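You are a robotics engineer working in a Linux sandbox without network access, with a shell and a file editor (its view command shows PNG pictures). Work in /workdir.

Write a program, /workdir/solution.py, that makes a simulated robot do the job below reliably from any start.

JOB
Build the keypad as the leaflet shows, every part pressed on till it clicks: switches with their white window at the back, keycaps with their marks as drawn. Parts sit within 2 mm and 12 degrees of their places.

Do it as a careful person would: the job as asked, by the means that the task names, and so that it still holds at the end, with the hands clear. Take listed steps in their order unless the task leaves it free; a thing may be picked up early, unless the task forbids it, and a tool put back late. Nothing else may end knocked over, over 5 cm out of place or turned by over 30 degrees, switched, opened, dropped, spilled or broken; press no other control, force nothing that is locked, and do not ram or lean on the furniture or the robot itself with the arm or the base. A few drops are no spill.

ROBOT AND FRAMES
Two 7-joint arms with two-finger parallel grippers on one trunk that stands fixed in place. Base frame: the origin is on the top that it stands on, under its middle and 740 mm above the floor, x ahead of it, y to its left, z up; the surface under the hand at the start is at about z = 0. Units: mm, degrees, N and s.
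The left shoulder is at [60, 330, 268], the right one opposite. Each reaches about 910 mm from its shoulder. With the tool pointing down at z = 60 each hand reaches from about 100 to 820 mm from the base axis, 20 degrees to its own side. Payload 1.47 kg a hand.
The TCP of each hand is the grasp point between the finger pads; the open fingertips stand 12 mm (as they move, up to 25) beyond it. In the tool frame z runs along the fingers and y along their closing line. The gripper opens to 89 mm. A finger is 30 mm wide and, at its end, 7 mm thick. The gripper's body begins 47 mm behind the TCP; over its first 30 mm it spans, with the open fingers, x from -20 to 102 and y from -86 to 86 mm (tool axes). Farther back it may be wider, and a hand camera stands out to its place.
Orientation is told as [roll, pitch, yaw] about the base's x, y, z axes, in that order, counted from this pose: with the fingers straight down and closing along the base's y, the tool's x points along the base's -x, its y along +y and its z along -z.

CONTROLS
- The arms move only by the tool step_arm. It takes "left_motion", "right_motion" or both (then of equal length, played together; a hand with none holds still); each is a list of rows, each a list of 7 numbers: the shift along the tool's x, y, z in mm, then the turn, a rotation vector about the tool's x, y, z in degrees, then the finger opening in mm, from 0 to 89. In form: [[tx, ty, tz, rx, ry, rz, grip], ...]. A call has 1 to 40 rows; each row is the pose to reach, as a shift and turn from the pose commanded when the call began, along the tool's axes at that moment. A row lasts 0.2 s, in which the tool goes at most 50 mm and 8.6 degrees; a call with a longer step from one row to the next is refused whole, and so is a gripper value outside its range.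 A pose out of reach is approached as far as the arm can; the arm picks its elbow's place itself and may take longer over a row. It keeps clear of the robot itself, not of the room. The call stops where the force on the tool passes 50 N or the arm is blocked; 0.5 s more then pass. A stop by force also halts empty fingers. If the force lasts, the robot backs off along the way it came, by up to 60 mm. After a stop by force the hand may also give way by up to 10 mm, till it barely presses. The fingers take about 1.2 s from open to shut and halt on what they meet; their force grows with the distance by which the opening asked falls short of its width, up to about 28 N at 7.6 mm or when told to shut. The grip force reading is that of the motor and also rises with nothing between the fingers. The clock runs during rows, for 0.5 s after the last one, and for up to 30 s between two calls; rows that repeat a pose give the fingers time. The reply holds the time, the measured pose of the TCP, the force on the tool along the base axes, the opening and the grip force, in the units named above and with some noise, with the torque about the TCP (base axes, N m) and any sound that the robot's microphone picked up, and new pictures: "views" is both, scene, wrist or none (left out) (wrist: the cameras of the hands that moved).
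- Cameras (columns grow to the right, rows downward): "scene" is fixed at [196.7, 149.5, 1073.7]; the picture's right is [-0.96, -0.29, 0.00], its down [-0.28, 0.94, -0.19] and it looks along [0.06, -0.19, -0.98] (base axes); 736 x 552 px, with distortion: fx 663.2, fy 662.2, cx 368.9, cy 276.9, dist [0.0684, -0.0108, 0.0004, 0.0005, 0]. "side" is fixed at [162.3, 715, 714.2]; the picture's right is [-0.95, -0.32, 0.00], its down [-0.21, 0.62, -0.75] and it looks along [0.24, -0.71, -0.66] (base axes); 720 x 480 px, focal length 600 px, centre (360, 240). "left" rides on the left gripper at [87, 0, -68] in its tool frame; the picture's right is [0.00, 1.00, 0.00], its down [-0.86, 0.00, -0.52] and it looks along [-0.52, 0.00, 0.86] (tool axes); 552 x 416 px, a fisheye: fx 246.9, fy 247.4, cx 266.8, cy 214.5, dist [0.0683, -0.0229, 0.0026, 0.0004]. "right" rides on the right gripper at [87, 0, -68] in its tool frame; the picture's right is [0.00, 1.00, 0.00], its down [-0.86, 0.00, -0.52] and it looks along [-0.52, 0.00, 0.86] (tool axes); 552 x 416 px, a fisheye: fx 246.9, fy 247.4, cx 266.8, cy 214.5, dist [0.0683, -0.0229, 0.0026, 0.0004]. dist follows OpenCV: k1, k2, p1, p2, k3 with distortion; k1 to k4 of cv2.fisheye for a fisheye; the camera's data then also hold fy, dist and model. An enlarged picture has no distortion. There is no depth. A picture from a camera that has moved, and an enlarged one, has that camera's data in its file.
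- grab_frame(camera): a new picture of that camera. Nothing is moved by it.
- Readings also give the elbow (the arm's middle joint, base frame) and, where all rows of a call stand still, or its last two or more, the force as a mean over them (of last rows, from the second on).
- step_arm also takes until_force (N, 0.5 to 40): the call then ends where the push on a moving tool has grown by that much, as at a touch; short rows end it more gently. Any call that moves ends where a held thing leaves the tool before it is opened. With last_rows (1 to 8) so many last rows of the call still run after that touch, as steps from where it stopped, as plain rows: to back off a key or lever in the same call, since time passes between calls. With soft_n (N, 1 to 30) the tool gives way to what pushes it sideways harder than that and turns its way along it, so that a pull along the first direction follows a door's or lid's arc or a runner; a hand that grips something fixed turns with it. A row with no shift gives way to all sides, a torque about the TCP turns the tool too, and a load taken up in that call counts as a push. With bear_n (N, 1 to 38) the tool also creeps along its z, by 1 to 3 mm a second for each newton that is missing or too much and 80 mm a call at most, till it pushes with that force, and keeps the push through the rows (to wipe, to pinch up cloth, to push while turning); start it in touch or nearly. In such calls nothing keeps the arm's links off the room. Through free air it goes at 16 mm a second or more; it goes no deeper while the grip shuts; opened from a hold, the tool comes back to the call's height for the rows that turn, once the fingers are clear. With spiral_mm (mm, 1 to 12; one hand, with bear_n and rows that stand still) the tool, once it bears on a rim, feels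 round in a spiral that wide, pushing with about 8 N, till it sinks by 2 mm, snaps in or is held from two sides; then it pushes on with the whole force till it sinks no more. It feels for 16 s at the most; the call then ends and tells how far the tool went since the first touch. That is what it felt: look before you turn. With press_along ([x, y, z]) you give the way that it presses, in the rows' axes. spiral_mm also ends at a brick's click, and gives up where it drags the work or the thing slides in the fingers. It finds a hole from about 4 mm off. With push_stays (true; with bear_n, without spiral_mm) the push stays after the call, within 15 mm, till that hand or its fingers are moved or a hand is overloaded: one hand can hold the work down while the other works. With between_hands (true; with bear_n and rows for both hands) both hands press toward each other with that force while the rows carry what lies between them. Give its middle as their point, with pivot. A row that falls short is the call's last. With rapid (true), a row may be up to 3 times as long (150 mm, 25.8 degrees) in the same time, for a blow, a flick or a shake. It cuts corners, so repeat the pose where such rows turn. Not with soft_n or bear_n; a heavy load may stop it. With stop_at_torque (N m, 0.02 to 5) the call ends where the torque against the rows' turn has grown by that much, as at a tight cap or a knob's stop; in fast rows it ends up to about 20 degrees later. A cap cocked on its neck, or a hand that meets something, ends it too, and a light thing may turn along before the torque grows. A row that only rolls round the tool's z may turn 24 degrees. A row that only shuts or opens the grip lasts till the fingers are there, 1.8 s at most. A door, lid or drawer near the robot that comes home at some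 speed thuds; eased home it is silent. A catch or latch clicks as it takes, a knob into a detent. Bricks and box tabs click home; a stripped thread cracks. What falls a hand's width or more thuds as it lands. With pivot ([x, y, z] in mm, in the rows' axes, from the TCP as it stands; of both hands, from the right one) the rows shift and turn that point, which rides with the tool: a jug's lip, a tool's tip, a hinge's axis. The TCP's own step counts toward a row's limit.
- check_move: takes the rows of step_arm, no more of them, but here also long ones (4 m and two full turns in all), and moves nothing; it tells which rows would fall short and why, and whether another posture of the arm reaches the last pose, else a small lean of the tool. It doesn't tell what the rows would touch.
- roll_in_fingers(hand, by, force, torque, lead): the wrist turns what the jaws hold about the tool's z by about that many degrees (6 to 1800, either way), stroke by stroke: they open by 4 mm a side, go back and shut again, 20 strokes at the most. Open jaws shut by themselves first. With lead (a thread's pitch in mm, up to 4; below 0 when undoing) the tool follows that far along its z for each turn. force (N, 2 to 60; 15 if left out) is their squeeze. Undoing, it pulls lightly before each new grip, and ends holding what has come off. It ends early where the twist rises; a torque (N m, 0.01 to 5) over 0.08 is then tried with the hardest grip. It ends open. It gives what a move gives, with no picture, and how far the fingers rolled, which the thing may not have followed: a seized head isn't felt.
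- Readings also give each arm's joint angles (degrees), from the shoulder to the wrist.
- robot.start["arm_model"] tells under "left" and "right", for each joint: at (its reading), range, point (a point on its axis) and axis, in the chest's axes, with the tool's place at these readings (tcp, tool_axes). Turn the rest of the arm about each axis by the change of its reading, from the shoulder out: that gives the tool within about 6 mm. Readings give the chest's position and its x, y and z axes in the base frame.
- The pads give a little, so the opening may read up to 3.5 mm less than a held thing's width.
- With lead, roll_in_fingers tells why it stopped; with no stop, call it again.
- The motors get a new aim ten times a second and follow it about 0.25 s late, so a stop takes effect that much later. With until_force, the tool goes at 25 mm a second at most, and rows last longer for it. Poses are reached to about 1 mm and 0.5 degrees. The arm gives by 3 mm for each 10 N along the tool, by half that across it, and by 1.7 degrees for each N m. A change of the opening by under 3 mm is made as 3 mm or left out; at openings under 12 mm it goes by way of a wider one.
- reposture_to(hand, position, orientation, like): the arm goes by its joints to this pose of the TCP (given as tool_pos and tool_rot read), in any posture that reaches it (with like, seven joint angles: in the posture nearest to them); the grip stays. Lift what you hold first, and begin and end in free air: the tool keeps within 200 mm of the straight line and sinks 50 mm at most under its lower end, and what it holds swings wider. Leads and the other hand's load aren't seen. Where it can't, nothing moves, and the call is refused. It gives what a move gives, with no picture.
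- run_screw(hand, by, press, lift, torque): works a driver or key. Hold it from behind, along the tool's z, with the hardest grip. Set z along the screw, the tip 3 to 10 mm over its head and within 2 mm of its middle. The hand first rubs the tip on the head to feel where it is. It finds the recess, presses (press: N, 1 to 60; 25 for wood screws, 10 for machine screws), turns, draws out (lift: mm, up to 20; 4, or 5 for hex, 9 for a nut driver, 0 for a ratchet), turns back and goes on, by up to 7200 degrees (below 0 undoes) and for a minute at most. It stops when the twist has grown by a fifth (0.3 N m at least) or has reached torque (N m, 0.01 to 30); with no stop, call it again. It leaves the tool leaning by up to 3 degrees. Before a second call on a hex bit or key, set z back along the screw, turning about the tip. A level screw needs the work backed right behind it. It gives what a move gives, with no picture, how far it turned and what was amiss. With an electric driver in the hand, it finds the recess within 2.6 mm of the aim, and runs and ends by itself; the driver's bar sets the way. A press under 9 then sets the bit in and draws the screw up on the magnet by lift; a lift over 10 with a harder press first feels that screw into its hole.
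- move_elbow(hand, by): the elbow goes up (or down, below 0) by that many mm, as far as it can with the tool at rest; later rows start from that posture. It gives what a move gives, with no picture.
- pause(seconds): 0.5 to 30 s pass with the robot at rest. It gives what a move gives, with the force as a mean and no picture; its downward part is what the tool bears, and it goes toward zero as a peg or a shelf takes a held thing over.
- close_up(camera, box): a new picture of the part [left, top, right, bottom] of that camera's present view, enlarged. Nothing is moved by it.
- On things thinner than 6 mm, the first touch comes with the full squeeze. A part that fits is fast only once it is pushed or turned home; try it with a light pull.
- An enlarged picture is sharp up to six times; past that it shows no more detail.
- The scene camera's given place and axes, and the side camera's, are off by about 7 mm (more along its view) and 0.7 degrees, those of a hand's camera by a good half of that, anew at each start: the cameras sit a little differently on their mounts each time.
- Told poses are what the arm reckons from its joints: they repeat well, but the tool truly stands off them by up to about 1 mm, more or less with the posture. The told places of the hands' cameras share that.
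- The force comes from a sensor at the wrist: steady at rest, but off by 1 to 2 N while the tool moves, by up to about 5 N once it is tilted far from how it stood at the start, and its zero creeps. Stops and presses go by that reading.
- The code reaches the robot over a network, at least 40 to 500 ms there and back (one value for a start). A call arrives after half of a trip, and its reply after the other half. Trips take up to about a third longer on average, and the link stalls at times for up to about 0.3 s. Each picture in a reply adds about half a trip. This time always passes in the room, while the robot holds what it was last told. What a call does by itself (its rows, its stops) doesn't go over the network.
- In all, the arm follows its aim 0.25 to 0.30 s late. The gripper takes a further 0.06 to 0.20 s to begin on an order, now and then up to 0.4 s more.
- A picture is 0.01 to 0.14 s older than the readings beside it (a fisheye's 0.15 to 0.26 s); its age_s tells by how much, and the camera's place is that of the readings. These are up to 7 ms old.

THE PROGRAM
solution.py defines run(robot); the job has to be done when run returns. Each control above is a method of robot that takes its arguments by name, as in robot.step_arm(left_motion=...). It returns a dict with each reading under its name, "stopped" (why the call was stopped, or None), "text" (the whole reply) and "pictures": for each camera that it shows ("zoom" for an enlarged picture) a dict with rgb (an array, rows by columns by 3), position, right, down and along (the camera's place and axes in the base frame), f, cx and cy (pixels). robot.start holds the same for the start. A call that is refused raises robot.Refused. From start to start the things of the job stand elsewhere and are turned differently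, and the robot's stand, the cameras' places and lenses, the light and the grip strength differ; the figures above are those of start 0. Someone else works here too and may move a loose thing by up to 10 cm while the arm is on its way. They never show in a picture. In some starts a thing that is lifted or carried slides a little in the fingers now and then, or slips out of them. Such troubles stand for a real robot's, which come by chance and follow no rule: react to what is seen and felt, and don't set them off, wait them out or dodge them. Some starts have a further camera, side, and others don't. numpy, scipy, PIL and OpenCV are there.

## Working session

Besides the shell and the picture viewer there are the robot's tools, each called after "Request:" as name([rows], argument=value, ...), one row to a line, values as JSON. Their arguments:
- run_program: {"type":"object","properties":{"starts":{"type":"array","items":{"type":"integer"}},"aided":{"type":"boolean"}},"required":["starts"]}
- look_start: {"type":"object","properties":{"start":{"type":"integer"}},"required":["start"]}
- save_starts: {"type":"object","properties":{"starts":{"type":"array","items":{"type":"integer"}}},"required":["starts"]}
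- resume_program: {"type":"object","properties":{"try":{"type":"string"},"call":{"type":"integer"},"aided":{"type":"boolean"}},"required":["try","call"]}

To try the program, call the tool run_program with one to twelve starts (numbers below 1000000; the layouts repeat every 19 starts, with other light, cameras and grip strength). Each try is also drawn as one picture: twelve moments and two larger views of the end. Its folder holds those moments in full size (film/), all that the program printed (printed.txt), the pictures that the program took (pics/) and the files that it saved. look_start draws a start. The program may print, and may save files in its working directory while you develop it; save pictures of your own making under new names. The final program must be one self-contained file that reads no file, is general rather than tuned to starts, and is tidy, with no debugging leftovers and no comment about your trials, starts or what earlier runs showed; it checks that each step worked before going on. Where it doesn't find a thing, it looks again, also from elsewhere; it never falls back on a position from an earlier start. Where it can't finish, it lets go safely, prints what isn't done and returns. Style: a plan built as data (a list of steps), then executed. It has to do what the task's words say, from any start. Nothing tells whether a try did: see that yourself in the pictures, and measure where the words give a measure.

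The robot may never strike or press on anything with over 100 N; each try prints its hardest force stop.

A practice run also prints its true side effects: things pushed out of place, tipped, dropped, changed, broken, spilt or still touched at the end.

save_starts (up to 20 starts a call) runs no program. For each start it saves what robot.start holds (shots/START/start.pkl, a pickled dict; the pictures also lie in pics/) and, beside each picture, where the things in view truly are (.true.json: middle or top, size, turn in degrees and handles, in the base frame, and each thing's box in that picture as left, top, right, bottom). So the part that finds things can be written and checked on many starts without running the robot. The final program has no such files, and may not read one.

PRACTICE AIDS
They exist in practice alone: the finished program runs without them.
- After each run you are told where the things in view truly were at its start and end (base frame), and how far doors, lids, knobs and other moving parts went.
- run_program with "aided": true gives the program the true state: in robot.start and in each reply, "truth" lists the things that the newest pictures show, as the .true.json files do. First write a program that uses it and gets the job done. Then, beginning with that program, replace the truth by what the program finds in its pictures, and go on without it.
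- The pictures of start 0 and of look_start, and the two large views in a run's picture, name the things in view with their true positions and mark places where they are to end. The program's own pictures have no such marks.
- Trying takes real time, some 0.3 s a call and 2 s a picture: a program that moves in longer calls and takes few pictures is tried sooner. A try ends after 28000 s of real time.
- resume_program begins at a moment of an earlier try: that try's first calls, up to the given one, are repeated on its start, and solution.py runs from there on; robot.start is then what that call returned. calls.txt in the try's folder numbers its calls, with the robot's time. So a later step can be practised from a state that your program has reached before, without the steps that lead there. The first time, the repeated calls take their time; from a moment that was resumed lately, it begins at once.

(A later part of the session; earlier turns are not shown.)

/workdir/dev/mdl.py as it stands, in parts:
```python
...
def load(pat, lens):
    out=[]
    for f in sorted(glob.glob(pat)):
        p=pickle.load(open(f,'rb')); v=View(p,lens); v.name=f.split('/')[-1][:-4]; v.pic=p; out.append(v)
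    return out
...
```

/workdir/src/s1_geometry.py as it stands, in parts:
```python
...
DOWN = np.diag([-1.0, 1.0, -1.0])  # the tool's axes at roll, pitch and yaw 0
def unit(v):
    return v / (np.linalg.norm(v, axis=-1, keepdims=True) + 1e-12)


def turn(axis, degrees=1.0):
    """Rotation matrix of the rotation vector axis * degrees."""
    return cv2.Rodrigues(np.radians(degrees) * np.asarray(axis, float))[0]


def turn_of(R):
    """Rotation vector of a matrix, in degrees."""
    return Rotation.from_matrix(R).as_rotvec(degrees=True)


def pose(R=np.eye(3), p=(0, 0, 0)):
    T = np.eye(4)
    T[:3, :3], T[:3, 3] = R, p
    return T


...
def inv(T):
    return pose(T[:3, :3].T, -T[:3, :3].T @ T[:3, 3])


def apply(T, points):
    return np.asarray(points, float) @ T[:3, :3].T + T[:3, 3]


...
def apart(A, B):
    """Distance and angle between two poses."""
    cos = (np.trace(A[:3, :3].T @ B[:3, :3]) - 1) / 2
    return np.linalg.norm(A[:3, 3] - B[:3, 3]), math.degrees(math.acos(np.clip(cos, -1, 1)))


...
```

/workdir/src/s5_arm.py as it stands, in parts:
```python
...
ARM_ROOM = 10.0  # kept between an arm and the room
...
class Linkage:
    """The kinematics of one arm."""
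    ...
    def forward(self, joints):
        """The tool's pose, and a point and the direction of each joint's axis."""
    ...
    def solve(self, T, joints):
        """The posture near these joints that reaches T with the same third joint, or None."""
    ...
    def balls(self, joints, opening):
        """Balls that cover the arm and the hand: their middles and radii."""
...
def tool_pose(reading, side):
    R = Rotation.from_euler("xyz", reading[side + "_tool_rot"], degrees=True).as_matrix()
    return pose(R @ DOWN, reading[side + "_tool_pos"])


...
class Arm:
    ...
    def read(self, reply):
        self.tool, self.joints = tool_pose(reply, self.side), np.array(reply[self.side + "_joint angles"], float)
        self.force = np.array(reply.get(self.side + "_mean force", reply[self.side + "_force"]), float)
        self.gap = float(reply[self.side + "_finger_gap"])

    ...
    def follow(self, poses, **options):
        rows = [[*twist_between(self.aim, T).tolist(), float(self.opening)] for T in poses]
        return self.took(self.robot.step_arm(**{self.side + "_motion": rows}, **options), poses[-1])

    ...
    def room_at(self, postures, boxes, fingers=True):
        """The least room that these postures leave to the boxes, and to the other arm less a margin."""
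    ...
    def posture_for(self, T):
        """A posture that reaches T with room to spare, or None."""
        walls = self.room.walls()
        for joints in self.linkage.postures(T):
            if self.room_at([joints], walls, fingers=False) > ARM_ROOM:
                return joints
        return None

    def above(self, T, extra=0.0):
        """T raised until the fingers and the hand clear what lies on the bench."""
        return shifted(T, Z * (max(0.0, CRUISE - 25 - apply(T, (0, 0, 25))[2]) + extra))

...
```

```bash
cd /workdir && cat src/s5_arm.py
```

```text
from s3_models import *
from s4_view import *

# ----------------------------------------------------------------------------------------------
# Keeping clear: obstacles are boxes, the robot is a set of balls and points
# ----------------------------------------------------------------------------------------------


def box(T, size, middle=(0, 0, 0)):
    """A box as the inverse of its pose and its half sizes."""
    return inv(T @ pose(p=middle)), np.asarray(size, float) / 2


def span(x, y, z):
    """An upright box from its ranges."""
    ranges = np.array([x, y, z], float)
    return box(pose(), np.ptp(ranges, axis=1), ranges.mean(1))


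def boxes_of(shape, T):
    groups = [solid.corners for solid in shape.solids]
    if shape.details:
        groups.append(np.vstack([solid.corners for solid in shape.details]))
    return [box(T, np.ptp(g, axis=0), (g.min(0) + g.max(0)) / 2) for g in groups]


def clearance(boxes, points, radii=0.0, most=60.0):
    """For each set of points (the last axis but one), the least room between their balls and the boxes."""
    flat = points.reshape(-1, 3).astype(np.float32)
    room = np.full(len(flat), np.inf, np.float32)
    if len(flat):
        low, high = flat.min(0), flat.max(0)
        reach = np.linalg.norm(high - low) / 2 + np.max(radii) + most
        for back, half in boxes:
            if (np.abs(apply(back, (low + high) / 2)) - half).max() < reach:
                out = np.abs(flat @ back[:3, :3].T.astype(np.float32) + np.float32(back[:3, 3])) - np.float32(half)
                deepest = np.maximum(np.maximum(out[:, 0], out[:, 1]), out[:, 2])
                outside = np.maximum(out, 0)
                room = np.minimum(room, np.sqrt(np.einsum("ij,ij->i", outside, outside)) + np.minimum(deepest, 0))
    return np.minimum((room.reshape(points.shape[:-1]) - radii).min(-1), most)


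def finger_points(opening):
    """Points on the rims of both fingers, in the tool frame."""
    tip = fingertip(opening)
    rim = [(x, 0) for x in (0, 4.5, 9, 12.5)] + [(14.8, 1.2), (16, 3.5), (16, 8), (16, 13), (16, 19), (16, 28)]
    points = [(x, y, back) for x, back in rim for y in (0, 7)]
    points += [(x, 13.5, back) for x, back in ((0, 8), (6, 8), (12.5, 8), (12.5, 16), (12.5, 28))]
    return np.unique([(a * x, b * (opening / 2 + y), tip - back)
                      for x, y, back in points for a in (-1, 1) for b in (-1, 1)], axis=0)


def hand_balls(opening):
    """The gripper behind its fingers, with the camera: rows of x, y, z and radius in the tool frame."""
    wide = opening / 2
    balls = [(0, s * y, z, r) for s in (-1, 1)
             for y, z, r in ((wide + 10, -24, 17), (wide + 27, -38, 14), (0.65 * wide + 46, -48 - 0.4 * wide, 13),
                             (28, -68, 27), (22, -100, 33), (15, -140, 38), (42, -165, 18))]
    balls += [(-48, y, z, 11) for y in (-10, 10) for z in (-88, -118)]
    balls += [(0, 0, -66, 26), (0, 0, -180, 42), (95, 0, -83, 23), (68, 0, -104, 12), (48, 0, -118, 12)]
    return np.array(balls, float)


def placed(poses, points):
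    """The points in each of the poses."""
    poses = np.asarray(poses)
    return points @ np.swapaxes(poses[..., :3, :3], -1, -2) + poses[..., None, :3, 3]


# ----------------------------------------------------------------------------------------------
# The arms
# ----------------------------------------------------------------------------------------------

CRUISE = 115.0  # height of the TCP between places
ARM_ROOM = 10.0  # kept between an arm and the room


class Trouble(Exception):
    """A step could not be done as planned; the text says why."""


class Linkage:
    """The kinematics of one arm."""

    def __init__(self, start, side):
        model = start["arm_model"][side]
        chest = pose(np.array(start["chest axes"], float).T, start["chest position"])
        self.at, self.limits = np.array(model["at"], float), np.array(model["range"], float)
        self.points, self.axes = apply(chest, model["point"]), unit(np.array(model["axis"]) @ chest[:3, :3].T)
        self.tool = tool_pose(start, side)
        self.shoulder = self.points[0]

    def forward(self, joints):
        """The tool's pose, and a point and the direction of each joint's axis."""
        R, p, points, axes = np.eye(3), np.zeros(3), [], []
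        for point, axis, angle in zip(self.points, self.axes, joints - self.at):
            points.append(R @ point + p)
            axes.append(R @ axis)
            R = R @ turn(axis, angle)
            p = points[-1] - R @ point
        return pose(R, p) @ self.tool, np.array(points), np.array(axes)

    def solve(self, T, joints):
        """The posture near these joints that reaches T with the same third joint, or None."""
        joints, free = np.array(joints, float), [0, 1, 3, 4, 5, 6]
        for _ in range(30):
            now, points, axes = self.forward(joints)
            miss = np.r_[T[:3, 3] - now[:3, 3], 200 * cv2.Rodrigues(T[:3, :3] @ now[:3, :3].T)[0].ravel()]
            if np.linalg.norm(miss) < 0.3:
                joints = np.where(np.arange(7) == 3, joints, (joints + 180) % 360 - 180)
                return joints if (np.abs(joints - self.limits.mean(1)) < np.ptp(self.limits, axis=1) / 2 - 5).all() else None
            rates = np.radians(np.c_[np.cross(axes, now[:3, 3] - points), 200 * axes])[free]
            change = np.linalg.solve(rates @ rates.T + 0.01 * np.eye(6), rates @ miss)
            joints[free] += change * min(1.0, 35 / np.abs(change).max())
        return None

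    def postures(self, T):
        """Postures that reach T, those with the elbow straight up first."""
        wrist = apply(T, (0, 0, -250)) - self.shoulder
        if np.linalg.norm(wrist) > 740:
            return
        bearing = self.axes[0, 2] * math.degrees(math.atan2(wrist[1], wrist[0]))
        lean = np.interp(np.linalg.norm(wrist[:2]), [150, 400, 650], [-45, -5, 45])
        rolls = (0,) if T[2, 2] < -0.85 else (0, 90, -90)
        for swivel, roll in itertools.product((0, 30, -30), rolls):
            guess = np.array([bearing, lean, swivel, 125, roll, 60, 0.0])
            tool, _, axes = self.forward(guess)
            guess[6] = (axes[6] @ tool[:3, 2]) * yaw_of(inv(tool) @ T)
            joints = self.solve(T, guess)
            if joints is not None and abs(joints[0] - bearing) < 80:
                yield joints

    def balls(self, joints, opening):
        """Balls that cover the arm and the hand: their middles and radii."""
        T, points, _ = self.forward(joints)
        shoulder, elbow, wrist, hand = points[1], points[3], points[5], hand_balls(opening)
        middles = [(shoulder + elbow) / 2, elbow, 0.67 * elbow + 0.33 * wrist, 0.33 * elbow + 0.67 * wrist, wrist,
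                   apply(T, (0, 0, -235))]
        return (np.vstack([middles, apply(T, hand[:, :3]), apply(T, [(0, s * (opening / 2 + 4), 8) for s in (-1, 1)])]),
                np.r_[90, 95, 90, 75, 68, 48, hand[:, 3], 22, 22])


def tool_pose(reading, side):
    R = Rotation.from_euler("xyz", reading[side + "_tool_rot"], degrees=True).as_matrix()
    return pose(R @ DOWN, reading[side + "_tool_pos"])


class Lens:
    """A hand's fisheye camera. Its mount is its pose on the tool: as told at first, then as calibrated."""

    def __init__(self, picture, tool):
        axes = Rotation.from_matrix(np.array([picture["right"], picture["down"], picture["along"]], float).T)
        self.mount = inv(tool) @ pose(axes.as_matrix(), picture["position"])
        self.f, self.dist = np.array([picture["f"], picture["fy"]]), picture["dist"]
        self.middle, self.size = np.array([picture["cx"], picture["cy"]]), np.array(picture["rgb"].shape[1::-1])

    def window(self, tool, point, radius):
        """The box of the fisheye picture that holds a ball round that point."""
        q = apply(inv(tool @ self.mount), point)
        angle = math.atan2(math.hypot(q[0], q[1]), q[2])
        bent = angle * (1 + sum(k * angle ** (2 * n + 2) for n, k in enumerate(self.dist)))
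        half = np.clip(self.f[0] * radius / np.linalg.norm(q), 12, self.size[1] / 2 - 1)
        middle = np.clip(self.middle + self.f * bent * unit(q[:2]), half, self.size - 1 - half)
        return [int(round(v)) for v in (*(middle - half), *(middle + half))]


class Arm:
    """One arm with its gripper and camera."""

    def __init__(self, robot, side, room):
        self.robot, self.side, self.room, self.other = robot, side, room, None
        self.linkage = Linkage(robot.start, side)
        self.read(robot.start)
        self.lens = Lens(robot.start.get("pictures", robot.start)[side], self.tool)
        self.aim, self.opening, self.heard = self.tool, min(self.gap, 89.0), []

    def read(self, reply):
        self.tool, self.joints = tool_pose(reply, self.side), np.array(reply[self.side + "_joint angles"], float)
        self.force = np.array(reply.get(self.side + "_mean force", reply[self.side + "_force"]), float)
        self.gap = float(reply[self.side + "_finger_gap"])

    def took(self, reply, aim):
        """Takes in a move's reply; true if the move ran to its end."""
        self.read(reply)
        self.heard += [line for line in reply["text"].splitlines() if line.startswith("heard")]
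        self.aim = self.tool if reply["stopped"] else aim
        return not reply["stopped"]

    def follow(self, poses, **options):
        rows = [[*twist_between(self.aim, T).tolist(), float(self.opening)] for T in poses]
        return self.took(self.robot.step_arm(**{self.side + "_motion": rows}, **options), poses[-1])

    def move(self, T, step=30.0, rest=1, **options):
        """Goes straight to T, by that many mm a row; true if nothing stopped it."""
        start, way = self.aim, twist_between(self.aim, T)
        count = min(40 - rest, max(1, math.ceil(max(np.linalg.norm(way[:3]) / step, np.linalg.norm(way[3:]) / 7))))
        return self.follow([twisted(start, way * (k + 1) / count) for k in range(count)] + [T] * rest, **options)

    def settle(self, T, within=0.3, tries=5):
        """Comes as near to T across the table as the joints' steps allow."""
        for k in range(tries):
            miss = T[:3, 3] - self.tool[:3, 3]
            if np.linalg.norm(miss[:2]) < within and abs(miss[2]) < 0.6:
                return
            self.move(pose(T[:3, :3], self.aim[:3, 3] + miss * (0.6 if np.linalg.norm(miss) < 1 else 1.0)))

    def set_fingers(self, opening):
        self.opening = opening
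        self.follow([self.aim])

    def look(self, point, radius, blockers=()):
        """An enlarged picture of the ball round that point."""
        picture = self.robot.close_up(camera=self.side, box=self.lens.window(self.tool, point, radius))
        hand = Shape(finger_solids(self.gap), spacing=100)
        return View(picture["pictures"]["zoom"], self.tool, self.lens, [(hand, self.tool), *blockers])

    def room_at(self, postures, boxes, fingers=True):
        """The least room that these postures leave to the boxes, and to the other arm less a margin."""
        middles, radii = zip(*[self.linkage.balls(joints, max(self.gap, self.opening)) for joints in postures])
        middles, radii = np.array(middles)[:, :None if fingers else -2], radii[0][:None if fingers else -2]
        others, sizes = self.other.linkage.balls(self.other.joints, self.other.gap)
        between = np.linalg.norm(middles[:, :, None] - others, axis=-1) - radii[:, None] - sizes
        own_foot = span(*[(v - 60, v + 60) for v in self.linkage.shoulder[:2]], (0, 330))
        other_foot = span(*[(v - 65, v + 65) for v in self.other.linkage.shoulder[:2]], (0, 330))
        return min(clearance(boxes + [other_foot], middles, radii).min(), between.min() - 10,
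                   clearance([own_foot], middles[:, 4:], radii[4:]).min() - 5)

    def posture_for(self, T):
        """A posture that reaches T with room to spare, or None."""
        walls = self.room.walls()
        for joints in self.linkage.postures(T):
            if self.room_at([joints], walls, fingers=False) > ARM_ROOM:
                return joints
        return None

    def above(self, T, extra=0.0):
        """T raised until the fingers and the hand clear what lies on the bench."""
        return shifted(T, Z * (max(0.0, CRUISE - 25 - apply(T, (0, 0, 25))[2]) + extra))

    def way_is_clear(self, start, end):
        steps = np.linspace(0, 1, 3 + int(np.abs(end - start).max() / 6))[1:]
        boxes = self.room.walls() + self.room.things()
        least = min(ARM_ROOM, self.room_at([start], boxes) - 1)
        return self.room_at([start + (end - start) * s for s in steps], boxes) > least

    def swing(self, joints, T=None):
        T = self.linkage.forward(joints)[0] if T is None else T
        angles = Rotation.from_matrix(T[:3, :3] @ DOWN).as_euler("xyz", degrees=True)
        try:
            reply = self.robot.reposture_to(hand=self.side, position=T[:3, 3].tolist(),
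                                            orientation=angles.tolist(), like=joints.tolist())
        except self.robot.Refused as refusal:
            raise Trouble(f"the {self.side} arm was refused its way: {refusal}") from None
        if not self.took(reply, T):
            raise Trouble(f"the {self.side} arm was stopped on its way: {reply['stopped']}")

    def rise(self, extra=0.0):
        T = self.above(self.aim, extra)
        if T[2, 3] > self.aim[2, 3] + 3:
            self.move(T, rest=0)

    def travel(self, T, joints=None):
        """Goes through free air to T, or to above T if T is low."""
        joints = self.posture_for(T) if joints is None else joints
        if joints is None:
            raise Trouble(f"the {self.side} arm can't reach {T[:3, 3].round()}")
        self.rise()
        for lift, extra in itertools.product((0, 70), (0, 70, 150)):
            goal = self.above(T, extra)
            end = self.linkage.solve(goal, joints)
            start = self.linkage.solve(shifted(self.aim, Z * lift), self.joints) if lift else self.joints
            if start is None or end is None:
                continue
            for via in [], [self.home(start, end)]:
                stops = [start, *via, end]
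                if all(self.way_is_clear(a, b) for a, b in zip(stops, stops[1:])):
                    self.rise(lift)
                    for posture in via:
                        self.swing(posture)
                    self.swing(end, goal)
                    if extra:
                        self.move(self.above(T))
                    return
        raise Trouble(f"the {self.side} arm finds no clear way to {T[:3, 3].round()}")

    def home(self, start, end):
        """A posture high over the bench, between two others."""
        return np.array([25.0, -15, 0, 115, 0, 80, (start[6] + end[6]) / 2])

    def vantage(self, point, stands, count=1, tilt=0.0, yaws=None):
        """Tool poses, all turned alike, with the camera at so many stands (behind, aside, above) from the point.

        The stands are chosen far apart. Gives None if there are too few in reach."""
        if yaws is None:
            yaws = yaw_of(self.tool) + 180 + np.array([0, 45, -45, 90, -90, 135, -135, 180])
        best, widest = None, 40.0
        for yaw in yaws:
            R, poses, first = turn(Z, yaw) @ DOWN @ turn(Y, tilt), [], None
            for stand in stands:
                T = pose(R, point + turn(Z, yaw) @ np.multiply(stand, (-1, 1, 1)) - R @ self.lens.mount[:3, 3])
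                joints = self.posture_for(T)
                first = joints if first is None else first
                if joints is not None and joints[2] == first[2] and abs(joints[6] - first[6]) < 80:
                    poses.append(T)
            for chosen in itertools.combinations(poses, count):
                width = min([apart(a, b)[0] for a, b in itertools.combinations(chosen, 2)] + [999])
                if width > widest:
                    best, widest = list(chosen), width
            if widest > 110:
                break
        return best

    def views_from(self, poses, point, radius, blockers=()):
        self.opening = 89.0
        self.travel(poses[0])
        views = []
        for T in poses:
            self.move(T, step=40, rest=2)
            views.append(self.look(point, radius, blockers))
        return views

    def park(self):
        """Lifts the hand high in front of its own shoulder, out of the other arm's way."""
        rest = np.array([0.0, -20, 0, 95, 0, 105, self.joints[6]])
        if np.abs(rest - self.joints).max() > 3:
            self.travel(self.linkage.forward(rest)[0], rest)
```

```bash
cd /workdir && cat dev/x3.py dev/t_reach.py dev/build.py dev/mont.py
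```

```text
import pickle
np.set_printoptions(suppress=True, linewidth=220, precision=2)
class Room:
    def __init__(s, wall, foot): s.wall, s.foot = wall, foot
    def walls(s): return [span((-500, 1500), (-1500, 1500), (-100, 0)), span((-500, 1500), (-1500, s.wall), (0, 1500)), span((-70, 80), (-60, 60), (0, 1100)),
                          box(pose(turn(Y, -60), (s.foot, 0, 0)), (270, 1200, 100), (135, 0, -50))]
    def things(s): return [span((140, s.foot), (-500, 600), (0, 45))]
DISP = {0:(470,122),1:(429,107),2:(456,91),3:(246,147),4:(463,130),5:(418,244),6:(374,126),7:(375,-156),8:(406,103),9:(507,-115),11:(427,-11),12:(482,72),13:(389,92),14:(469,214),15:(466,110),16:(466,62),17:(504,81),18:(324,220)}
def run(robot):
    import os, json
    n = int(os.getcwd().split('start')[-1]); lay = n % 19
    truth = json.load(open(f'/workdir/shots/{lay}/pics/000_scene.true.json'))['things']; seen = {(t['name'], tuple(t['centre'])) for t in truth}
    for f in ('left', 'right', 'side'):
        for t in json.load(open(f'/workdir/shots/{lay}/pics/000_{f}.true.json'))['things']:
            if (t['name'], tuple(t['centre'])) not in seen: truth.append(t); seen.add((t['name'], tuple(t['centre'])))
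    room = Room(-465, 490); L, R = Arm(robot, 'left', room), Arm(robot, 'right', room); L.other, R.other = R, L
    D = dict(truth=truth, lens={a.side: dict(a.lens.__dict__) for a in (L, R)}, views=[])
    def keep(a, tag, V):
        for v in V: D['views'].append(dict(tag=tag, side=a.side, png=cv2.imencode('.png', v.rgb)[1], f=v.f, cx=v.middle[0] + .5, cy=v.middle[1] + .5, tool=v.tool, gap=a.gap, q=a.joints))
    case = np.array([t for t in truth if 'case' in t['name']][0]['centre']); case[2] = 30
    parts = [(k, np.array(t['centre'])) for k, t in enumerate(truth) if 'case' not in t['name']]
    if lay in DISP: parts.append(('display', np.array([*DISP[lay], 13.])))
    todo = list(parts)
    for a in (L, R):
        a.other.park()
        ys = (0, 200, 400) if a is L else (-170, -370)
        for y in ys:
            for x in (230, 430):
                P = np.array([x, y, 8.]); poses = a.vantage(P, [(60, 0, 340)])
                if poses is None: print('no station', x, y); continue
                try: keep(a, ('survey', x, y), a.views_from(poses, P, 190))
                except Trouble as e: print(e)
        for yaw, tilt in ((0, 0), (90, 0), (180, 0), (270, 0), (90, 25), (270, -20), (180, 25), (180, -20)):
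            d = 215; t = math.radians(31 - tilt); poses = a.vantage(case, [(d * math.sin(t), 0, d * math.cos(t))], 1, tilt, [yaw, yaw + 25, yaw - 25])
            if poses is None: print('no calib', a.side, yaw, tilt); continue
            try: keep(a, ('case', yaw, tilt), a.views_from(poses, case, 100))
            except Trouble as e: print(e)
        for g in (89, 40, 16):
            a.set_fingers(g); a.move(a.aim); keep(a, ('fingers', g), [a.look(apply(a.tool, (0, 0, 10)), g / 2 + 22)])
        for k, P in sorted(todo, key=lambda p: -p[1][1]):
            if a is L and P[1] < -100 and np.hypot(P[0] - 60, P[1] + 330) > 260: continue
            poses = a.vantage(P, [(100, 0, 170), (-5, 85, 170), (-5, -85, 170), (-5, 0, 170), (100, 70, 170), (100, -70, 170), (150, 0, 170)], 3)
            if poses is None: print('no view', a.side, k, P); continue
            try: keep(a, ('part', k), a.views_from(poses, P, 36)); todo = [p for p in todo if p[0] != k]
            except Trouble as e: print(e)
    print('left over', todo)
    pickle.dump(D, open('data.pkl', 'wb'))
import sys,pickle,time,json; sys.path.insert(0,'/workdir/src')
from s5_arm import *
np.set_printoptions(suppress=True,precision=0,linewidth=200)
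d=pickle.load(open('/workdir/shots/0/start.pkl','rb')); L=Linkage(d,'left')
for z in (30,60,120):
  for r in (140,160,170,180,190,200,220,700,720,740,760):
    q=[q for q in L.postures(pose(turn(Z,180)@DOWN,(60+r,330,z)))]; print(z,r,q[0] if q else None,len(q)) if z==30 or r in(160,180,740) else 0
P=[]
for lay in range(19):
    for t in json.load(open(f'/workdir/shots/{lay}/pics/000_scene.true.json'))['things']:
        x,y,_=t['centre']; a,b=np.hypot(x-60,y-330),np.hypot(x-60,y+330)
        if min(a,b)<225: P.append((round(min(a,b)),round(max(a,b)),lay,t['name'],x,y,t['tilt']))
print(sorted(P))
import re, sys, glob
def build(extra=None, upto='s9', out='/workdir/solution.py'):
    parts=[]
    for f in sorted(glob.glob('/workdir/src/s*.py')):
        if f.split('/')[-1][:2] > upto: continue
        t=re.sub(r'^from s\d\w* import \*\n+', '', open(f).read(), flags=re.M); parts.append(t.rstrip('\n')+'\n')
    for e in extra or []: parts.append(re.sub(r'^from s\d\w* import \*\n+', '', open(e).read(), flags=re.M))
    open(out,'w').write('\n\n'.join(parts))
if __name__=='__main__': build(sys.argv[2:], sys.argv[1])
import sys, glob, cv2, numpy as np, os
def mont(files, cols=4, size=460, gain=True, out='/workdir/dev/v.png', labels=None):
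    ims=[]
    for k,f in enumerate(files):
        im=cv2.imread(f) if isinstance(f,str) else f
        if gain:
            s=np.percentile(im,99); im=(255*np.clip(im/s,0,1)**0.75).astype(np.uint8)
        sc=size/max(im.shape[:2]); im=cv2.resize(im,None,fx=sc,fy=sc,interpolation=cv2.INTER_AREA if sc<1 else cv2.INTER_CUBIC)
        c=np.zeros((size,size,3),np.uint8); c[:im.shape[0],:im.shape[1]]=im[:size,:size]
        lab=labels[k] if labels else (os.path.basename(f)[:-4] if isinstance(f,str) else '')
        cv2.putText(c,lab,(3,14),0,0.5,(0,255,255)); ims.append(c)
    while len(ims)%cols: ims.append(ims[0]*0)
    cv2.imwrite(out,np.vstack([np.hstack(ims[i:i+cols]) for i in range(0,len(ims),cols)]))
if __name__=='__main__':
    mont(sys.argv[3:],int(sys.argv[1]),int(sys.argv[2]))
```

```bash
cd /workdir && cat > dev/t_reach2.py <<'EOF'
import sys,pickle,time,json; sys.path.insert(0,'/workdir/src')
from s5_arm import *
np.set_printoptions(suppress=True,precision=1,linewidth=200)
d=pickle.load(open('/workdir/shots/0/start.pkl','rb')); L=Linkage(d,'left')
T,P,A=L.forward(np.zeros(7)); print(T); print(np.c_[P,A]); print(L.limits)
q=np.array([0,0,0,120,0,60,0.]); T,P,A=L.forward(q); print(T); print(np.c_[P,A])
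lim=L.limits.copy(); L.limits=np.array([[-400,400]]*7)
for z in (30,):
  for r in (120,140,160,180,200,220,240,260,300):
    T=pose(turn(Z,180)@DOWN,(60+r,330,z))
    for g in ([0,-20,0,150,0,10,0],[0,10,0,170,0,0,0],[0,30,0,150,0,0,0]):
        q=L.solve(T,np.array(g,float)); print(z,r,q)
EOF
python dev/t_reach2.py; python dev/t_reach.py
```

```text
[[  -1.     0.    -0.   -41. ]
 [  -0.    -1.    -0.   330.3]
 [  -0.    -0.     1.  1150.4]
 [   0.     0.     0.     1. ]]
[[  59.9  330.1  267.9    0.     0.    -1. ]
 [  59.9  330.1  267.9   -0.     1.     0. ]
 [  60.   330.1  561.    -0.    -0.    -1. ]
 [ 112.4  330.1  560.9    0.     1.    -0. ]
 [  34.9  330.1  903.5    0.    -0.    -1. ]
 [  34.9  330.1  903.5    0.     1.    -0. ]
 [ -41.1  330.1 1000.5    0.    -0.    -1. ]]
[[-175.  175.]
 [-116.  118.]
 [-175.  175.]
 [  -3.  181.]
 [-175.  175.]
 [ -95.  178.]
 [-175.  175.]]
[[  1.   -0.    0.  523.7]
 [ -0.   -1.   -0.  330.2]
 [  0.    0.   -1.  209.9]
 [  0.    0.    0.    1. ]]
[[ 59.9 330.1 267.9   0.    0.   -1. ]
 [ 59.9 330.1 267.9  -0.    1.    0. ]
 [ 60.  330.1 561.   -0.   -0.   -1. ]
 [112.4 330.1 560.9   0.    1.   -0. ]
 [447.8 330.1 456.8  -0.9   0.    0.5]
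 [447.8 330.1 456.8   0.    1.    0. ]
 [523.8 330.  359.8  -0.   -0.    1. ]]
30 120 None
30 120 None
30 120 None
30 140 [  0.1 -70.3   0.  196.4   0.   53.9   0.1]
30 140 [  0.1 -70.3   0.  196.4   0.   54.    0.1]
30 140 [  0.1 -70.4   0.  196.4   0.   54.    0.1]
30 160 [  0.1 -49.4   0.  191.3   0.   38.2   0.1]
30 160 [  0.1 -49.3   0.  191.2   0.   38.1   0.1]
30 160 [  0.1 -49.3   0.  191.3  -0.   38.    0.1]
30 180 [  0.1 -37.5   0.  186.9  -0.   30.6   0.1]
30 180 [  0.1 -37.5   0.  186.9  -0.   30.6   0.1]
30 180 [  0.1 -37.5   0.  186.9  -0.   30.6   0.1]
30 200 [  0.1 -29.3   0.  182.9  -0.   26.5   0.1]
30 200 [  0.1 -29.3   0.  182.9  -0.   26.4   0.1]
30 200 [  0.1 -29.3   0.  182.9  -0.   26.5   0.1]
30 220 [  0.1 -23.    0.  178.9  -0.   24.1   0.1]
30 220 [  0.1 -23.    0.  178.9  -0.   24.1   0.1]
30 220 [  0.1 -23.    0.  178.9  -0.   24.1   0.1]
30 240 [  0.1 -17.8   0.  175.1  -0.   22.7   0.1]
30 240 [  0.1 -17.8   0.  175.1  -0.   22.7   0.1]
30 240 [  0.1 -17.8   0.  175.1  -0.   22.7   0.1]
30 260 [  0.1 -13.3   0.  171.2  -0.   22.1   0.1]
30 260 [  0.1 -13.3   0.  171.2  -0.   22.1   0.1]
30 260 [  0.1 -13.3   0.  171.2  -0.   22.1   0.1]
30 300 [  0.   -5.7   0.  163.5  -0.   22.2   0.1]
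30 300 [  0.   -5.7   0.  163.5  -0.   22.2   0.1]
30 300 [  0.   -5.7   0.  163.5  -0.   22.2   0.1]
30 140 None 0
30 160 None 0
30 170 None 0
30 180 None 0
30 190 None 0
30 200 None 0
30 220 None 0
30 700 [ 0. 62.  0. 55. -0. 64.  0.] 3
30 720 [ 0. 71.  0. 37. -0. 72.  0.] 3
30 740 None 0
30 760 None 0
60 160 None 0
60 180 None 0
60 740 None 0
120 160 None 0
120 180 None 0
120 740 None 0
[(122, 598, 3, 'key switch', 160.0, 260.0, 0), (131, 619, 6, 'key switch', 180.0, 277.0, 0), (132, 643, 16, 'yellow keycap', 189.0, -300.0, 0), (143, 658, 15, 'green keycap', 202.0, -313.0, 37), (145, 597, 8, 'key switch', 183.0, 254.0, 148), (149, 613, 12, 'yellow keycap', 196.0, -268.0, 98), (153, 587, 16, 'key switch', 186.0, 243.0, 129), (155, 608, 3, 'yellow keycap', 199.0, -262.0, 0), (156, 568, 1, 'yellow keycap', 176.0, -226.0, 0), (160, 571, 1, 'key switch', 183.0, 228.0, 0), (164, 584, 2, 'key switch', 196.0, 238.0, 33), (167, 590, 13, 'green keycap', 202.0, -243.0, 30), (167, 623, 14, 'key switch', 217.0, 273.0, 0), (171, 541, 15, 'white keycap', 171.0, -200.0, 0), (171, 691, 5, 'key switch', 231.0, 340.0, 0), (173, 538, 3, 'key switch', 170.0, 197.0, 0), (174, 508, 5, 'green keycap', 134.0, -173.0, 0), (177, 642, 7, 'green keycap', 232.0, -289.0, 0), (177, 651, 5, 'yellow keycap', 234.0, -297.0, 0), (179, 674, 11, 'green keycap', 239.0, -320.0, 0), (181, 639, 6, 'yellow keycap', 235.0, -285.0, 0), (182, 564, 11, 'white keycap', 202.0, -216.0, 0), (182, 632, 9, 'key switch', 234.0, 278.0, 0), (185, 542, 2, 'key switch', 188.0, 197.0, 0), (185, 561, 11, 'key switch', 203.0, 212.0, 0), (191, 694, 13, 'yellow keycap', 251.0, -337.0, 0), (192, 725, 1, 'key switch', 248.0, 370.0, 99), (192, 735, 11, 'yellow keycap', 245.0, -381.0, 0), (193, 565, 3, 'green keycap', 214.0, -214.0,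 0), (197, 714, 8, 'yellow keycap', 255.0, -357.0, 0), (197, 730, 15, 'yellow keycap', 252.0, -374.0, 0), (199, 654, 0, 'key switch', 256.0, 294.0, 99), (200, 627, 16, 'green keycap', 250.0, -267.0, 0), (200, 748, 18, 'key switch', 250.0, 393.0, 0), (202, 608, 10, 'green keycap', 245.0, -249.0, 0), (206, 571, 4, 'key switch', 231.0, 215.0, 0), (206, 611, 4, 'green keycap', 250.0, -251.0, 0), (206, 679, 9, 'yellow keycap', 266.0, -317.0, 27), (209, 572, 6, 'key switch', 235.0, 215.0, 0), (209, 613, 17, 'green keycap', 254.0, -252.0, 0), (209, 764, 4, 'yellow keycap', 254.0, -409.0, 0), (212, 506, 9, 'key switch', 187.0, 160.0, 0), (213, 616, 9, 'green keycap', 259.0, -253.0, 0), (213, 620, 8, 'green keycap', 260.0, -257.0, 0), (213, 656, 0, 'yellow keycap', 270.0, -292.0, 0), (217, 552, 1, 'green keycap', 230.0, -195.0, 0), (217, 552, 6, 'green keycap', 230.0, -195.0, 0), (220, 731, 12, 'key switch', 277.0, 368.0, 148), (221, 641, 14, 'yellow keycap', 274.0, -274.0, 0), (223, 568, 8, 'white keycap', 246.0, -207.0, 0), (225, 565, 15, 'key switch', 246.0, 204.0, 0)]
```

```bash
cd /workdir && python - <<'EOF'
import re
s=open('src/s5_arm.py').read()
a=s.index('class Linkage:'); b=s.index('    def balls(self, joints, opening):')
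new='''class Linkage:
    """The kinematics of one arm, counted from the posture with all joints at zero."""

    def __init__(self, start, side):
        model = start["arm_model"][side]
        chest = pose(np.array(start["chest axes"], float).T, start["chest position"])
        self.limits, self.tool = np.array(model["range"], float), tool_pose(start, side)
        self.points, self.axes = apply(chest, model["point"]), unit(np.array(model["axis"]) @ chest[:3, :3].T)
        self.tool, self.points, self.axes = self.forward(-np.array(model["at"], float))
        self.shoulder = self.points[1]

    def forward(self, joints):
        """The tool's pose, and a point and the direction of each joint's axis."""
        R, p, points, axes = np.eye(3), np.zeros(3), [], []
        for point, axis, angle in zip(self.points, self.axes, joints):
            points.append(R @ point + p)
            axes.append(R @ axis)
            R = R @ turn(axis, angle)
            p = points[-1] - R @ point
        return pose(R, p) @ self.tool, np.array(points), np.array(axes)

    def spare(self, joints):
        """Degrees left to the nearest joint limit."""
        return np.minimum(joints - self.limits[:, 0], self.limits[:, 1] - joints).min(-1)

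    def solve(self, T, joints):
        """The posture nearest to these joints that reaches T, or None."""
        joints = np.array(joints, float)
        for _ in range(30):
            now, points, axes = self.forward(joints)
            miss = np.r_[T[:3, 3] - now[:3, 3], 200 * cv2.Rodrigues(T[:3, :3] @ now[:3, :3].T)[0].ravel()]
            if np.linalg.norm(miss) < 0.3:
                return joints if self.spare(joints) > 3 else None
            rates = np.radians(np.c_[np.cross(axes, now[:3, 3] - points), 200 * axes])
            change = rates @ np.linalg.solve(rates.T @ rates + 0.001 * np.eye(6), miss)
            joints += change * min(1.0, 20 / np.abs(change).max())
        return None

    def postures(self, T):
        """Postures that reach T, the plainest first: for each angle of the last joint the others follow."""
        last = np.arange(-168.0, 169.0, 4.0)
        hand = T[:3, :3] @ self.tool[:3, :3].T @ turns(self.axes[6], -last)
        span_ = apply(T @ inv(self.tool), self.points[6]) + hand @ (self.points[5] - self.points[6]) - self.shoulder
        length, line, across = np.linalg.norm(span_, axis=1), unit(span_), hand @ self.axes[5]
        bends = np.linspace(24.0, 181.0, 80)
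        folded = self.points[3] - self.shoulder + turns(self.axes[3], bends) @ (self.points[5] - self.points[3])
        bend = np.interp(-length, -np.linalg.norm(folded, axis=1), bends, left=-90, right=270)
        elbow = turns(self.axes[3], bend)
        own_line = unit(self.points[3] - self.shoulder + elbow @ (self.points[5] - self.points[3]))
        own_forearm = elbow @ self.axes[4]
        lean, skew = (own_line * own_forearm).sum(1), (line * across).sum(1)
        fixed = lean[:, None] * (line - skew[:, None] * across) / (1 - skew[:, None] ** 2 + 1e-9)
        free = 1 - (fixed ** 2).sum(1)
        found = []
        for side, back in itertools.product((1, -1), (1, -1)):
            forearm = fixed + side * np.sqrt(np.abs(free))[:, None] * unit(np.cross(line, across))
            upper = frames(line, forearm) @ np.swapaxes(frames(own_line, own_forearm), 1, 2)
            wrist = np.swapaxes(upper @ elbow, 1, 2) @ hand
            first = np.arctan2(back * upper[:, 1, 2], back * upper[:, 0, 2])
            third = np.arctan2(back * upper[:, 2, 1], -back * upper[:, 2, 0])
            angles = np.c_[first, back * np.arccos(np.clip(upper[:, 2, 2], -1, 1)), third, np.zeros(len(last)),
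                           np.arctan2(-wrist[:, 0, 1], wrist[:, 1, 1]), np.arctan2(-wrist[:, 2, 0], wrist[:, 2, 2]),
                           np.zeros(len(last))]
            joints = np.degrees(angles) * np.round(self.axes[:, 1] + self.axes[:, 2])
            joints[:, 3], joints[:, 6] = bend, last
            found.append(joints[(free > 0) & (self.spare(joints) > 6) & (np.abs(joints[:, 0]) < 135)])
        found = np.vstack(found)
        awkward = np.abs(found[:, 2]) + 0.3 * np.abs(found[:, 4]) + 3 * np.maximum(15 - self.spare(found), 0)
        return found[np.argsort(awkward)]

'''
s=s[:a]+new+s[b:]
open('src/s5_arm.py','w').write(s)
s=open('src/s1_geometry.py').read()
s=s.replace('''def turn_of(R):''','''def turns(axis, degrees):
    """Rotation matrices for many angles about one axis."""
    return Rotation.from_rotvec(np.outer(degrees, axis), degrees=True).as_matrix()


def frames(first, second):
    """Right-handed axes with x along the first direction and y toward the second."""
    third = unit(np.cross(first, second))
    return np.stack([unit(first), np.cross(third, unit(first)), third], -1)


def turn_of(R):''')
open('src/s1_geometry.py','w').write(s)
EOF
cat > dev/t_reach2.py <<'EOF'
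import sys,pickle,time,json; sys.path.insert(0,'/workdir/src')
from s5_arm import *
np.set_printoptions(suppress=True,precision=0,linewidth=200)
d=pickle.load(open('/workdir/shots/0/start.pkl','rb'))
for side,sg in (('left',1),('right',-1)):
  L=Linkage(d,side); print(L.axes.round(2).tolist())
  for r in (120,140,160,180,200,220,240,300,500,700,730,750):
   for yaw in (180,90):
    T=pose(turn(Z,yaw)@DOWN,(60+r,330*sg,30)); t=time.time(); Q=L.postures(T); t=time.time()-t
    print(side,r,yaw,len(Q),Q[0] if len(Q) else None, np.round(apart(L.forward(Q[0])[0],T),2) if len(Q) else '', L.forward(Q[0])[1][3] if len(Q) else '', round(t,4))
EOF
python dev/t_reach2.py
```

```text
[[0.0, 0.0, -1.0], [-0.0, 1.0, 0.0], [-0.0, -0.0, -1.0], [0.0, 1.0, -0.0], [0.0, -0.0, -1.0], [0.0, 1.0, -0.0], [0.0, -0.0, -1.0]]
left 120 180 44 [ -36.  -13.   27.  170. -164.  -23.  156.] [0. 0.] [ 57. 298. 564.] 0.0013
left 120 90 44 [ 38. -14. -29. 170. 163. -23. 116.] [0. 0.] [ 57. 365. 564.] 0.0012
left 140 180 67 [ -52.  -11.   43.  166. -161.  -23.  152.] [0. 0.] [ 76. 293. 563.] 0.0011
left 140 90 62 [ 54. -12. -44. 166. 159. -23. 120.] [0. 0.] [ 76. 369. 563.] 0.001
left 160 180 84 [  69.   -9.  -60.  162.  160.  -24. -152.] [0. 0.] [ 94. 366. 561.] 0.001
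left 160 90 72 [ 70. -10. -60. 163. 158. -24. 120.] [0. 0.] [ 94. 369. 561.] 0.001
left 180 180 80 [ -97.  -36.   78.  166. -119.  -41.  104.] [0. 0.] [132. 175. 512.] 0.001
left 180 90 72 [ -97.  -34.   78.  166. -121.  -39.   16.] [0. 0.] [129. 184. 518.] 0.001
left 200 180 76 [-104.  -66.   85.  165. -101.  -68.   92.] [0. 0.] [176.  86. 392.] 0.0009
left 200 90 72 [-105.  -76.   86.  166.  -97.  -77.    0.] [0. 0.] [183.  69. 342.] 0.0009
left 220 180 88 [ 43. -35. -62. 175. -56.  38.  36.] [0. 0.] [-16. 465. 522.] 0.001
left 220 90 86 [ 46. -37. -65. 175. -59.  40. -52.] [0. 0.] [-19. 478. 514.] 0.0009
left 240 180 102 [ 11. -18. -16. 175. -12.  23.   8.] [0. 0.] [ 20. 352. 562.] 0.0009
left 240 90 96 [ 14. -18. -19. 175. -15.  23. -80.] [0. 0.] [ 20. 358. 562.] 0.0009
left 300 180 100 [ -0.  -6.   0. 164.   0.  22.   0.] [0. 0.] [ 83. 330. 565.] 0.0009
left 300 90 104 [ 10.  -6. -10. 164.  -3.  22. -88.] [0. 0.] [ 83. 336. 565.] 0.001
left 500 180 51 [  0.  24.  -0. 122.   0.  35.   0.] [0. 0.] [226. 330. 515.] 0.001
left 500 90 60 [ -4.  24.   4. 122.  -3.  35. -88.] [0. 0.] [226. 338. 515.] 0.001
left 700 180 15 [ 0. 62. -0. 55.  0. 64.  0.] [0. 0.] [343. 330. 360.] 0.001
left 700 90 18 [ -2.  62.   5.  55.  -5.  64. -88.] [0. 0.] [343. 338. 360.] 0.001
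left 730 180 0 None   0.001
left 730 90 0 None   0.0009
left 750 180 0 None   0.0009
left 750 90 0 None   0.0009
[[0.0, 0.0, 1.0], [0.0, 1.0, 0.0], [-0.0, 0.0, 1.0], [0.0, 1.0, -0.0], [-0.0, 0.0, 1.0], [-0.0, 1.0, -0.0], [-0.0, 0.0, 1.0]]
right 120 180 42 [  36.  -13.  -27.  170.  164.  -23. -156.] [0. 0.] [  57. -362.  564.] 0.001
right 120 90 44 [ 38. -13. -29. 170. 163. -23. -64.] [0. 0.] [  57. -364.  564.] 0.001
right 140 180 67 [  52.  -11.  -43.  166.  161.  -23. -152.] [0. 0.] [  76. -367.  563.] 0.001
right 140 90 62 [ 54. -12. -44. 166. 159. -23. -60.] [0. 0.] [  77. -369.  563.] 0.001
right 160 180 84 [ -68.   -9.   59.  162. -160.  -24.  152.] [0. 0.] [  94. -294.  561.] 0.001
right 160 90 72 [ 70. -10. -60. 163. 158. -24. -60.] [0. 0.] [  94. -369.  561.] 0.001
right 180 180 80 [  97.  -36.  -78.  166.  119.  -41. -104.] [0. 0.] [ 132. -484.  512.] 0.001
right 180 90 72 [ 97. -33. -78. 166. 121. -39. -16.] [0. 0.] [ 129. -474.  519.] 0.001
right 200 180 76 [104. -65. -85. 165. 101. -67. -92.] [0. 0.] [ 175. -573.  395.] 0.001
right 200 90 70 [105. -75. -86. 166.  97. -77.   0.] [0. 0.] [ 183. -589.  346.] 0.001
right 220 180 87 [ 43. -35. -62. 175. -56.  38.  36.] [0. 0.] [ -16. -466.  522.] 0.001
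right 220 90 86 [ 46. -37. -65. 175. -59.  40. 128.] [0. 0.] [ -18. -478.  514.] 0.001
right 240 180 102 [-11. -18.  15. 175.  12.  23.  -8.] [0. 0.] [  20. -308.  562.] 0.001
right 240 90 96 [ 14. -18. -19. 175. -16.  23. 100.] [0. 0.] [  20. -358.  562.] 0.001
right 300 180 100 [  1.  -6.  -1. 164.  -0.  22.   0.] [0. 0.] [  83. -330.  565.] 0.001
right 300 90 104 [ 10.  -6. -10. 164.  -3.  22.  92.] [0. 0.] [  83. -336.  565.] 0.001
right 500 180 51 [ -0.  24.   0. 122.  -0.  34.   0.] [0. 0.] [ 226. -330.  515.] 0.0011
right 500 90 60 [ -4.  24.   4. 122.  -3.  35.  92.] [0. 0.] [ 226. -338.  515.] 0.001
right 700 180 15 [-0. 62.  0. 55. -0. 63.  0.] [0. 0.] [ 343. -330.  360.] 0.001
right 700 90 18 [ 3. 62. -5. 55.  5. 64. 88.] [0. 0.] [ 343. -322.  360.] 0.0009
right 730 180 0 None   0.0009
right 730 90 0 None   0.0009
right 750 180 0 None   0.0009
right 750 90 0 None   0.0009
```

```bash
cd /workdir && python - <<'EOF'
s=open('src/s5_arm.py').read()
a=s.index('    def posture_for(self, T):'); b=s.index('    def above(self, T')
s=s[:a]+'''    def posture_for(self, T, plain=False):
        """A posture that reaches T with room to spare, or None. A plain one has its elbow up."""
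        walls, postures = self.room.walls(), self.linkage.postures(T)
        if plain:
            postures = postures[(np.abs(postures[:, 2]) < 35) & (np.abs(postures[:, 4]) < 110)]
        for joints in postures[:48:3]:
            if self.room_at([joints], walls, fingers=False) > ARM_ROOM:
                return joints
        return None

'''+s[b:]
s=s.replace('''                joints = self.posture_for(T)
                first = joints if first is None else first
                if joints is not None and joints[2] == first[2] and abs(joints[6] - first[6]) < 80:
                    poses.append(T)
''','''                joints = self.posture_for(T, plain=True)
                first = joints if first is None else first
                if joints is not None and abs(joints[6] - first[6]) < 80 and self.linkage.spare(joints) > 10:
                    poses.append(T)
''')
open('src/s5_arm.py','w').write(s)
EOF
python dev/build.py s5 dev/x3.py && python -c "import solution"
```

```text
(no output)
```

Request:
run_program(starts=[39,42,46], aided=true)

```text
start 39: the program ran to its end; ended at 295 s after 197 calls; force stops 0; side effects: none; picture: runs/014_start39/film.png
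truly, at the start (base frame, mm): keypad case middle [249.0, -1.0, 26.0], turned -36.0 degrees; key switch middle [248.0, 370.0, 8.0], turned 90.0 degrees; key switch middle [183.0, 228.0, 17.0], turned 0.0 degrees; key switch middle [179.0, 128.0, 17.0], turned -11.0 degrees; key switch middle [343.0, 294.0, 17.0], turned 54.0 degrees; key switch middle [346.0, 218.0, 17.0], turned -91.0 degrees; key switch middle [360.0, 169.0, 17.0], turned -71.0 degrees; red keycap middle [290.0, -195.0, 13.0], turned -90.0 degrees; white keycap middle [209.0, -149.0, 13.0], turned -83.0 degrees; blue keycap middle [290.0, -250.0, 13.0], turned -90.0 degrees; yellow keycap middle [176.0, -226.0, 13.0], turned 24.0 degrees; grey keycap middle [290.0, -140.0, 13.0], turned -90.0 degrees; green keycap middle [230.0, -195.0, 13.0], turned -90.0 degrees; knurled knob middle [410.0, -205.0, 16.0], turned 178.0 degrees; knurled knob middle [373.0, -324.0, 10.0], turned 12.0 degrees; controller module middle [441.0, 272.0, 14.0], turned 39.0 degrees
truly, at the end (base frame, mm): keypad case middle [249.0, -1.0, 26.0], turned -36.0 degrees; key switch middle [248.0, 370.0, 8.0], turned 90.0 degrees; key switch middle [183.0, 228.0, 17.0], turned 0.0 degrees; key switch middle [179.0, 128.0, 17.0], turned -11.0 degrees; key switch middle [343.0, 294.0, 17.0], turned 54.0 degrees; key switch middle [346.0, 218.0, 17.0], turned -91.0 degrees; key switch middle [360.0, 169.0, 17.0], turned -71.0 degrees; red keycap middle [290.0, -195.0, 13.0], turned -90.0 degrees; white keycap middle [209.0, -149.0, 13.0], turned -83.0 degrees; blue keycap middle [290.0, -250.0, 13.0], turned -90.0 degrees; yellow keycap middle [176.0, -226.0, 13.0], turned 24.0 degrees; grey keycap middle [290.0, -140.0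, 13.0], turned -90.0 degrees; green keycap middle [230.0, -195.0, 13.0], turned -90.0 degrees; knurled knob middle [410.0, -205.0, 16.0], turned 178.0 degrees; knurled knob middle [373.0, -324.0, 10.0], turned 12.0 degrees; controller module middle [441.0, 272.0, 14.0], turned 39.0 degrees
no calib left 180 25
no view left 2 [183. 228.  17.]
no view left 10 [ 176. -226.   13.]
no calib right 90 25
no calib right 180 25
no view right 10 [ 176. -226.   13.]
left over [(10, array([ 176., -226.,   13.]))]

start 42: the program ran to its end; ended at 334 s after 205 calls; force stops 0; side effects: none; picture: runs/014_start42/film.png
truly, at the start (base frame, mm): keypad case middle [377.0, 15.0, 26.0], turned -174.0 degrees; key switch middle [231.0, 215.0, 17.0], turned -151.0 degrees; key switch middle [284.0, 166.0, 19.0], turned 0.0 degrees; key switch middle [272.0, 50.0, 17.0], turned 171.0 degrees; key switch middle [397.0, 226.0, 16.0], turned -103.0 degrees; key switch middle [354.0, 166.0, 19.0], turned 0.0 degrees; key switch middle [353.0, 116.0, 19.0], turned 0.0 degrees; red keycap middle [366.0, -248.0, 13.0], turned -26.0 degrees; white keycap middle [260.0, -212.0, 13.0], turned -73.0 degrees; blue keycap middle [419.0, -322.0, 13.0], turned -12.0 degrees; yellow keycap middle [254.0, -409.0, 5.0], turned -24.0 degrees; grey keycap middle [396.0, -167.0, 13.0], turned 176.0 degrees; green keycap middle [250.0, -251.0, 13.0], turned 123.0 degrees; knurled knob middle [335.0, -169.0, 16.0], turned -4.0 degrees; knurled knob middle [459.0, -286.0, 16.0], turned -177.0 degrees; controller module middle [325.0, 308.0, 5.0], turned -3.0 degrees
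truly, at the end (base frame, mm): keypad case middle [377.0, 15.0, 26.0], turned -174.0 degrees; key switch middle [231.0, 215.0, 17.0], turned -151.0 degrees; key switch middle [284.0, 166.0, 19.0], turned 0.0 degrees; key switch middle [272.0, 50.0, 17.0], turned 171.0 degrees; key switch middle [397.0, 226.0, 16.0], turned -103.0 degrees; key switch middle [354.0, 166.0, 19.0], turned 0.0 degrees; key switch middle [353.0, 116.0, 19.0], turned 0.0 degrees; red keycap middle [366.0, -248.0, 13.0], turned -26.0 degrees; white keycap middle [260.0, -212.0, 13.0], turned -73.0 degrees; blue keycap middle [419.0, -322.0, 13.0], turned -12.0 degrees; yellow keycap middle [254.0, -409.0, 5.0], turned -24.0 degrees; grey keycap middle [396.0, -167.0, 13.0], turned 176.0 degrees; green keycap middle [250.0, -251.0, 13.0], turned 123.0 degrees; knurled knob middle [335.0, -169.0, 16.0], turned -4.0 degrees; knurled knob middle [459.0, -286.0, 16.0], turned -177.0 degrees; controller module middle [325.0, 308.0, 5.0], turned -3.0 degrees
no view left 10 [ 254. -409.    5.]
no view right 10 [ 254. -409.    5.]
left over [(10, array([ 254., -409.,    5.]))]

start 46: the program ran to its end; ended at 360 s after 196 calls; force stops 0; side effects: none; picture: runs/014_start46/film.png
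truly, at the start (base frame, mm): keypad case middle [345.0, -31.0, 26.0], turned 101.0 degrees; key switch middle [183.0, 254.0, 8.0], turned -162.0 degrees; key switch middle [285.0, 165.0, 19.0], turned 0.0 degrees; key switch middle [219.0, 55.0, 17.0], turned 32.0 degrees; key switch middle [355.0, 215.0, 19.0], turned 0.0 degrees; key switch middle [355.0, 165.0, 19.0], turned 0.0 degrees; key switch middle [355.0, 115.0, 19.0], turned 0.0 degrees; red keycap middle [419.0, -248.0, 13.0], turned -179.0 degrees; white keycap middle [246.0, -207.0, 13.0], turned 50.0 degrees; blue keycap middle [349.0, -368.0, 10.0], turned -165.0 degrees; yellow keycap middle [255.0, -357.0, 13.0], turned -150.0 degrees; grey keycap middle [352.0, -164.0, 13.0], turned 93.0 degrees; green keycap middle [260.0, -257.0, 13.0], turned 28.0 degrees; knurled knob middle [503.0, -249.0, 16.0], turned 19.0 degrees; knurled knob middle [404.0, -297.0, 16.0], turned 19.0 degrees; controller module middle [484.0, 184.0, 15.0], turned 118.0 degrees
truly, at the end (base frame, mm): keypad case middle [345.0, -31.0, 26.0], turned 101.0 degrees; key switch middle [183.0, 254.0, 8.0], turned -162.0 degrees; key switch middle [285.0, 165.0, 19.0], turned 0.0 degrees; key switch middle [219.0, 55.0, 17.0], turned 32.0 degrees; key switch middle [355.0, 215.0, 19.0], turned 0.0 degrees; key switch middle [355.0, 165.0, 19.0], turned 0.0 degrees; key switch middle [355.0, 115.0, 19.0], turned 0.0 degrees; red keycap middle [419.0, -248.0, 13.0], turned -179.0 degrees; white keycap middle [246.0, -207.0, 13.0], turned 50.0 degrees; blue keycap middle [349.0, -368.0, 10.0], turned -165.0 degrees; yellow keycap middle [255.0, -357.0, 13.0], turned -150.0 degrees; grey keycap middle [352.0, -164.0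, 13.0], turned 93.0 degrees; green keycap middle [260.0, -257.0, 13.0], turned 28.0 degrees; knurled knob middle [503.0, -249.0, 16.0], turned 19.0 degrees; knurled knob middle [404.0, -297.0, 16.0], turned 19.0 degrees; controller module middle [484.0, 184.0, 15.0], turned 118.0 degrees
no calib left 270 0
no view left 1 [183. 254.   8.]
no view left 10 [ 255. -357.   13.]
no view right 1 [183. 254.   8.]
no view right 10 [ 255. -357.   13.]
left over [(1, array([183., 254.,   8.])), (10, array([ 255., -357.,   13.]))]
```

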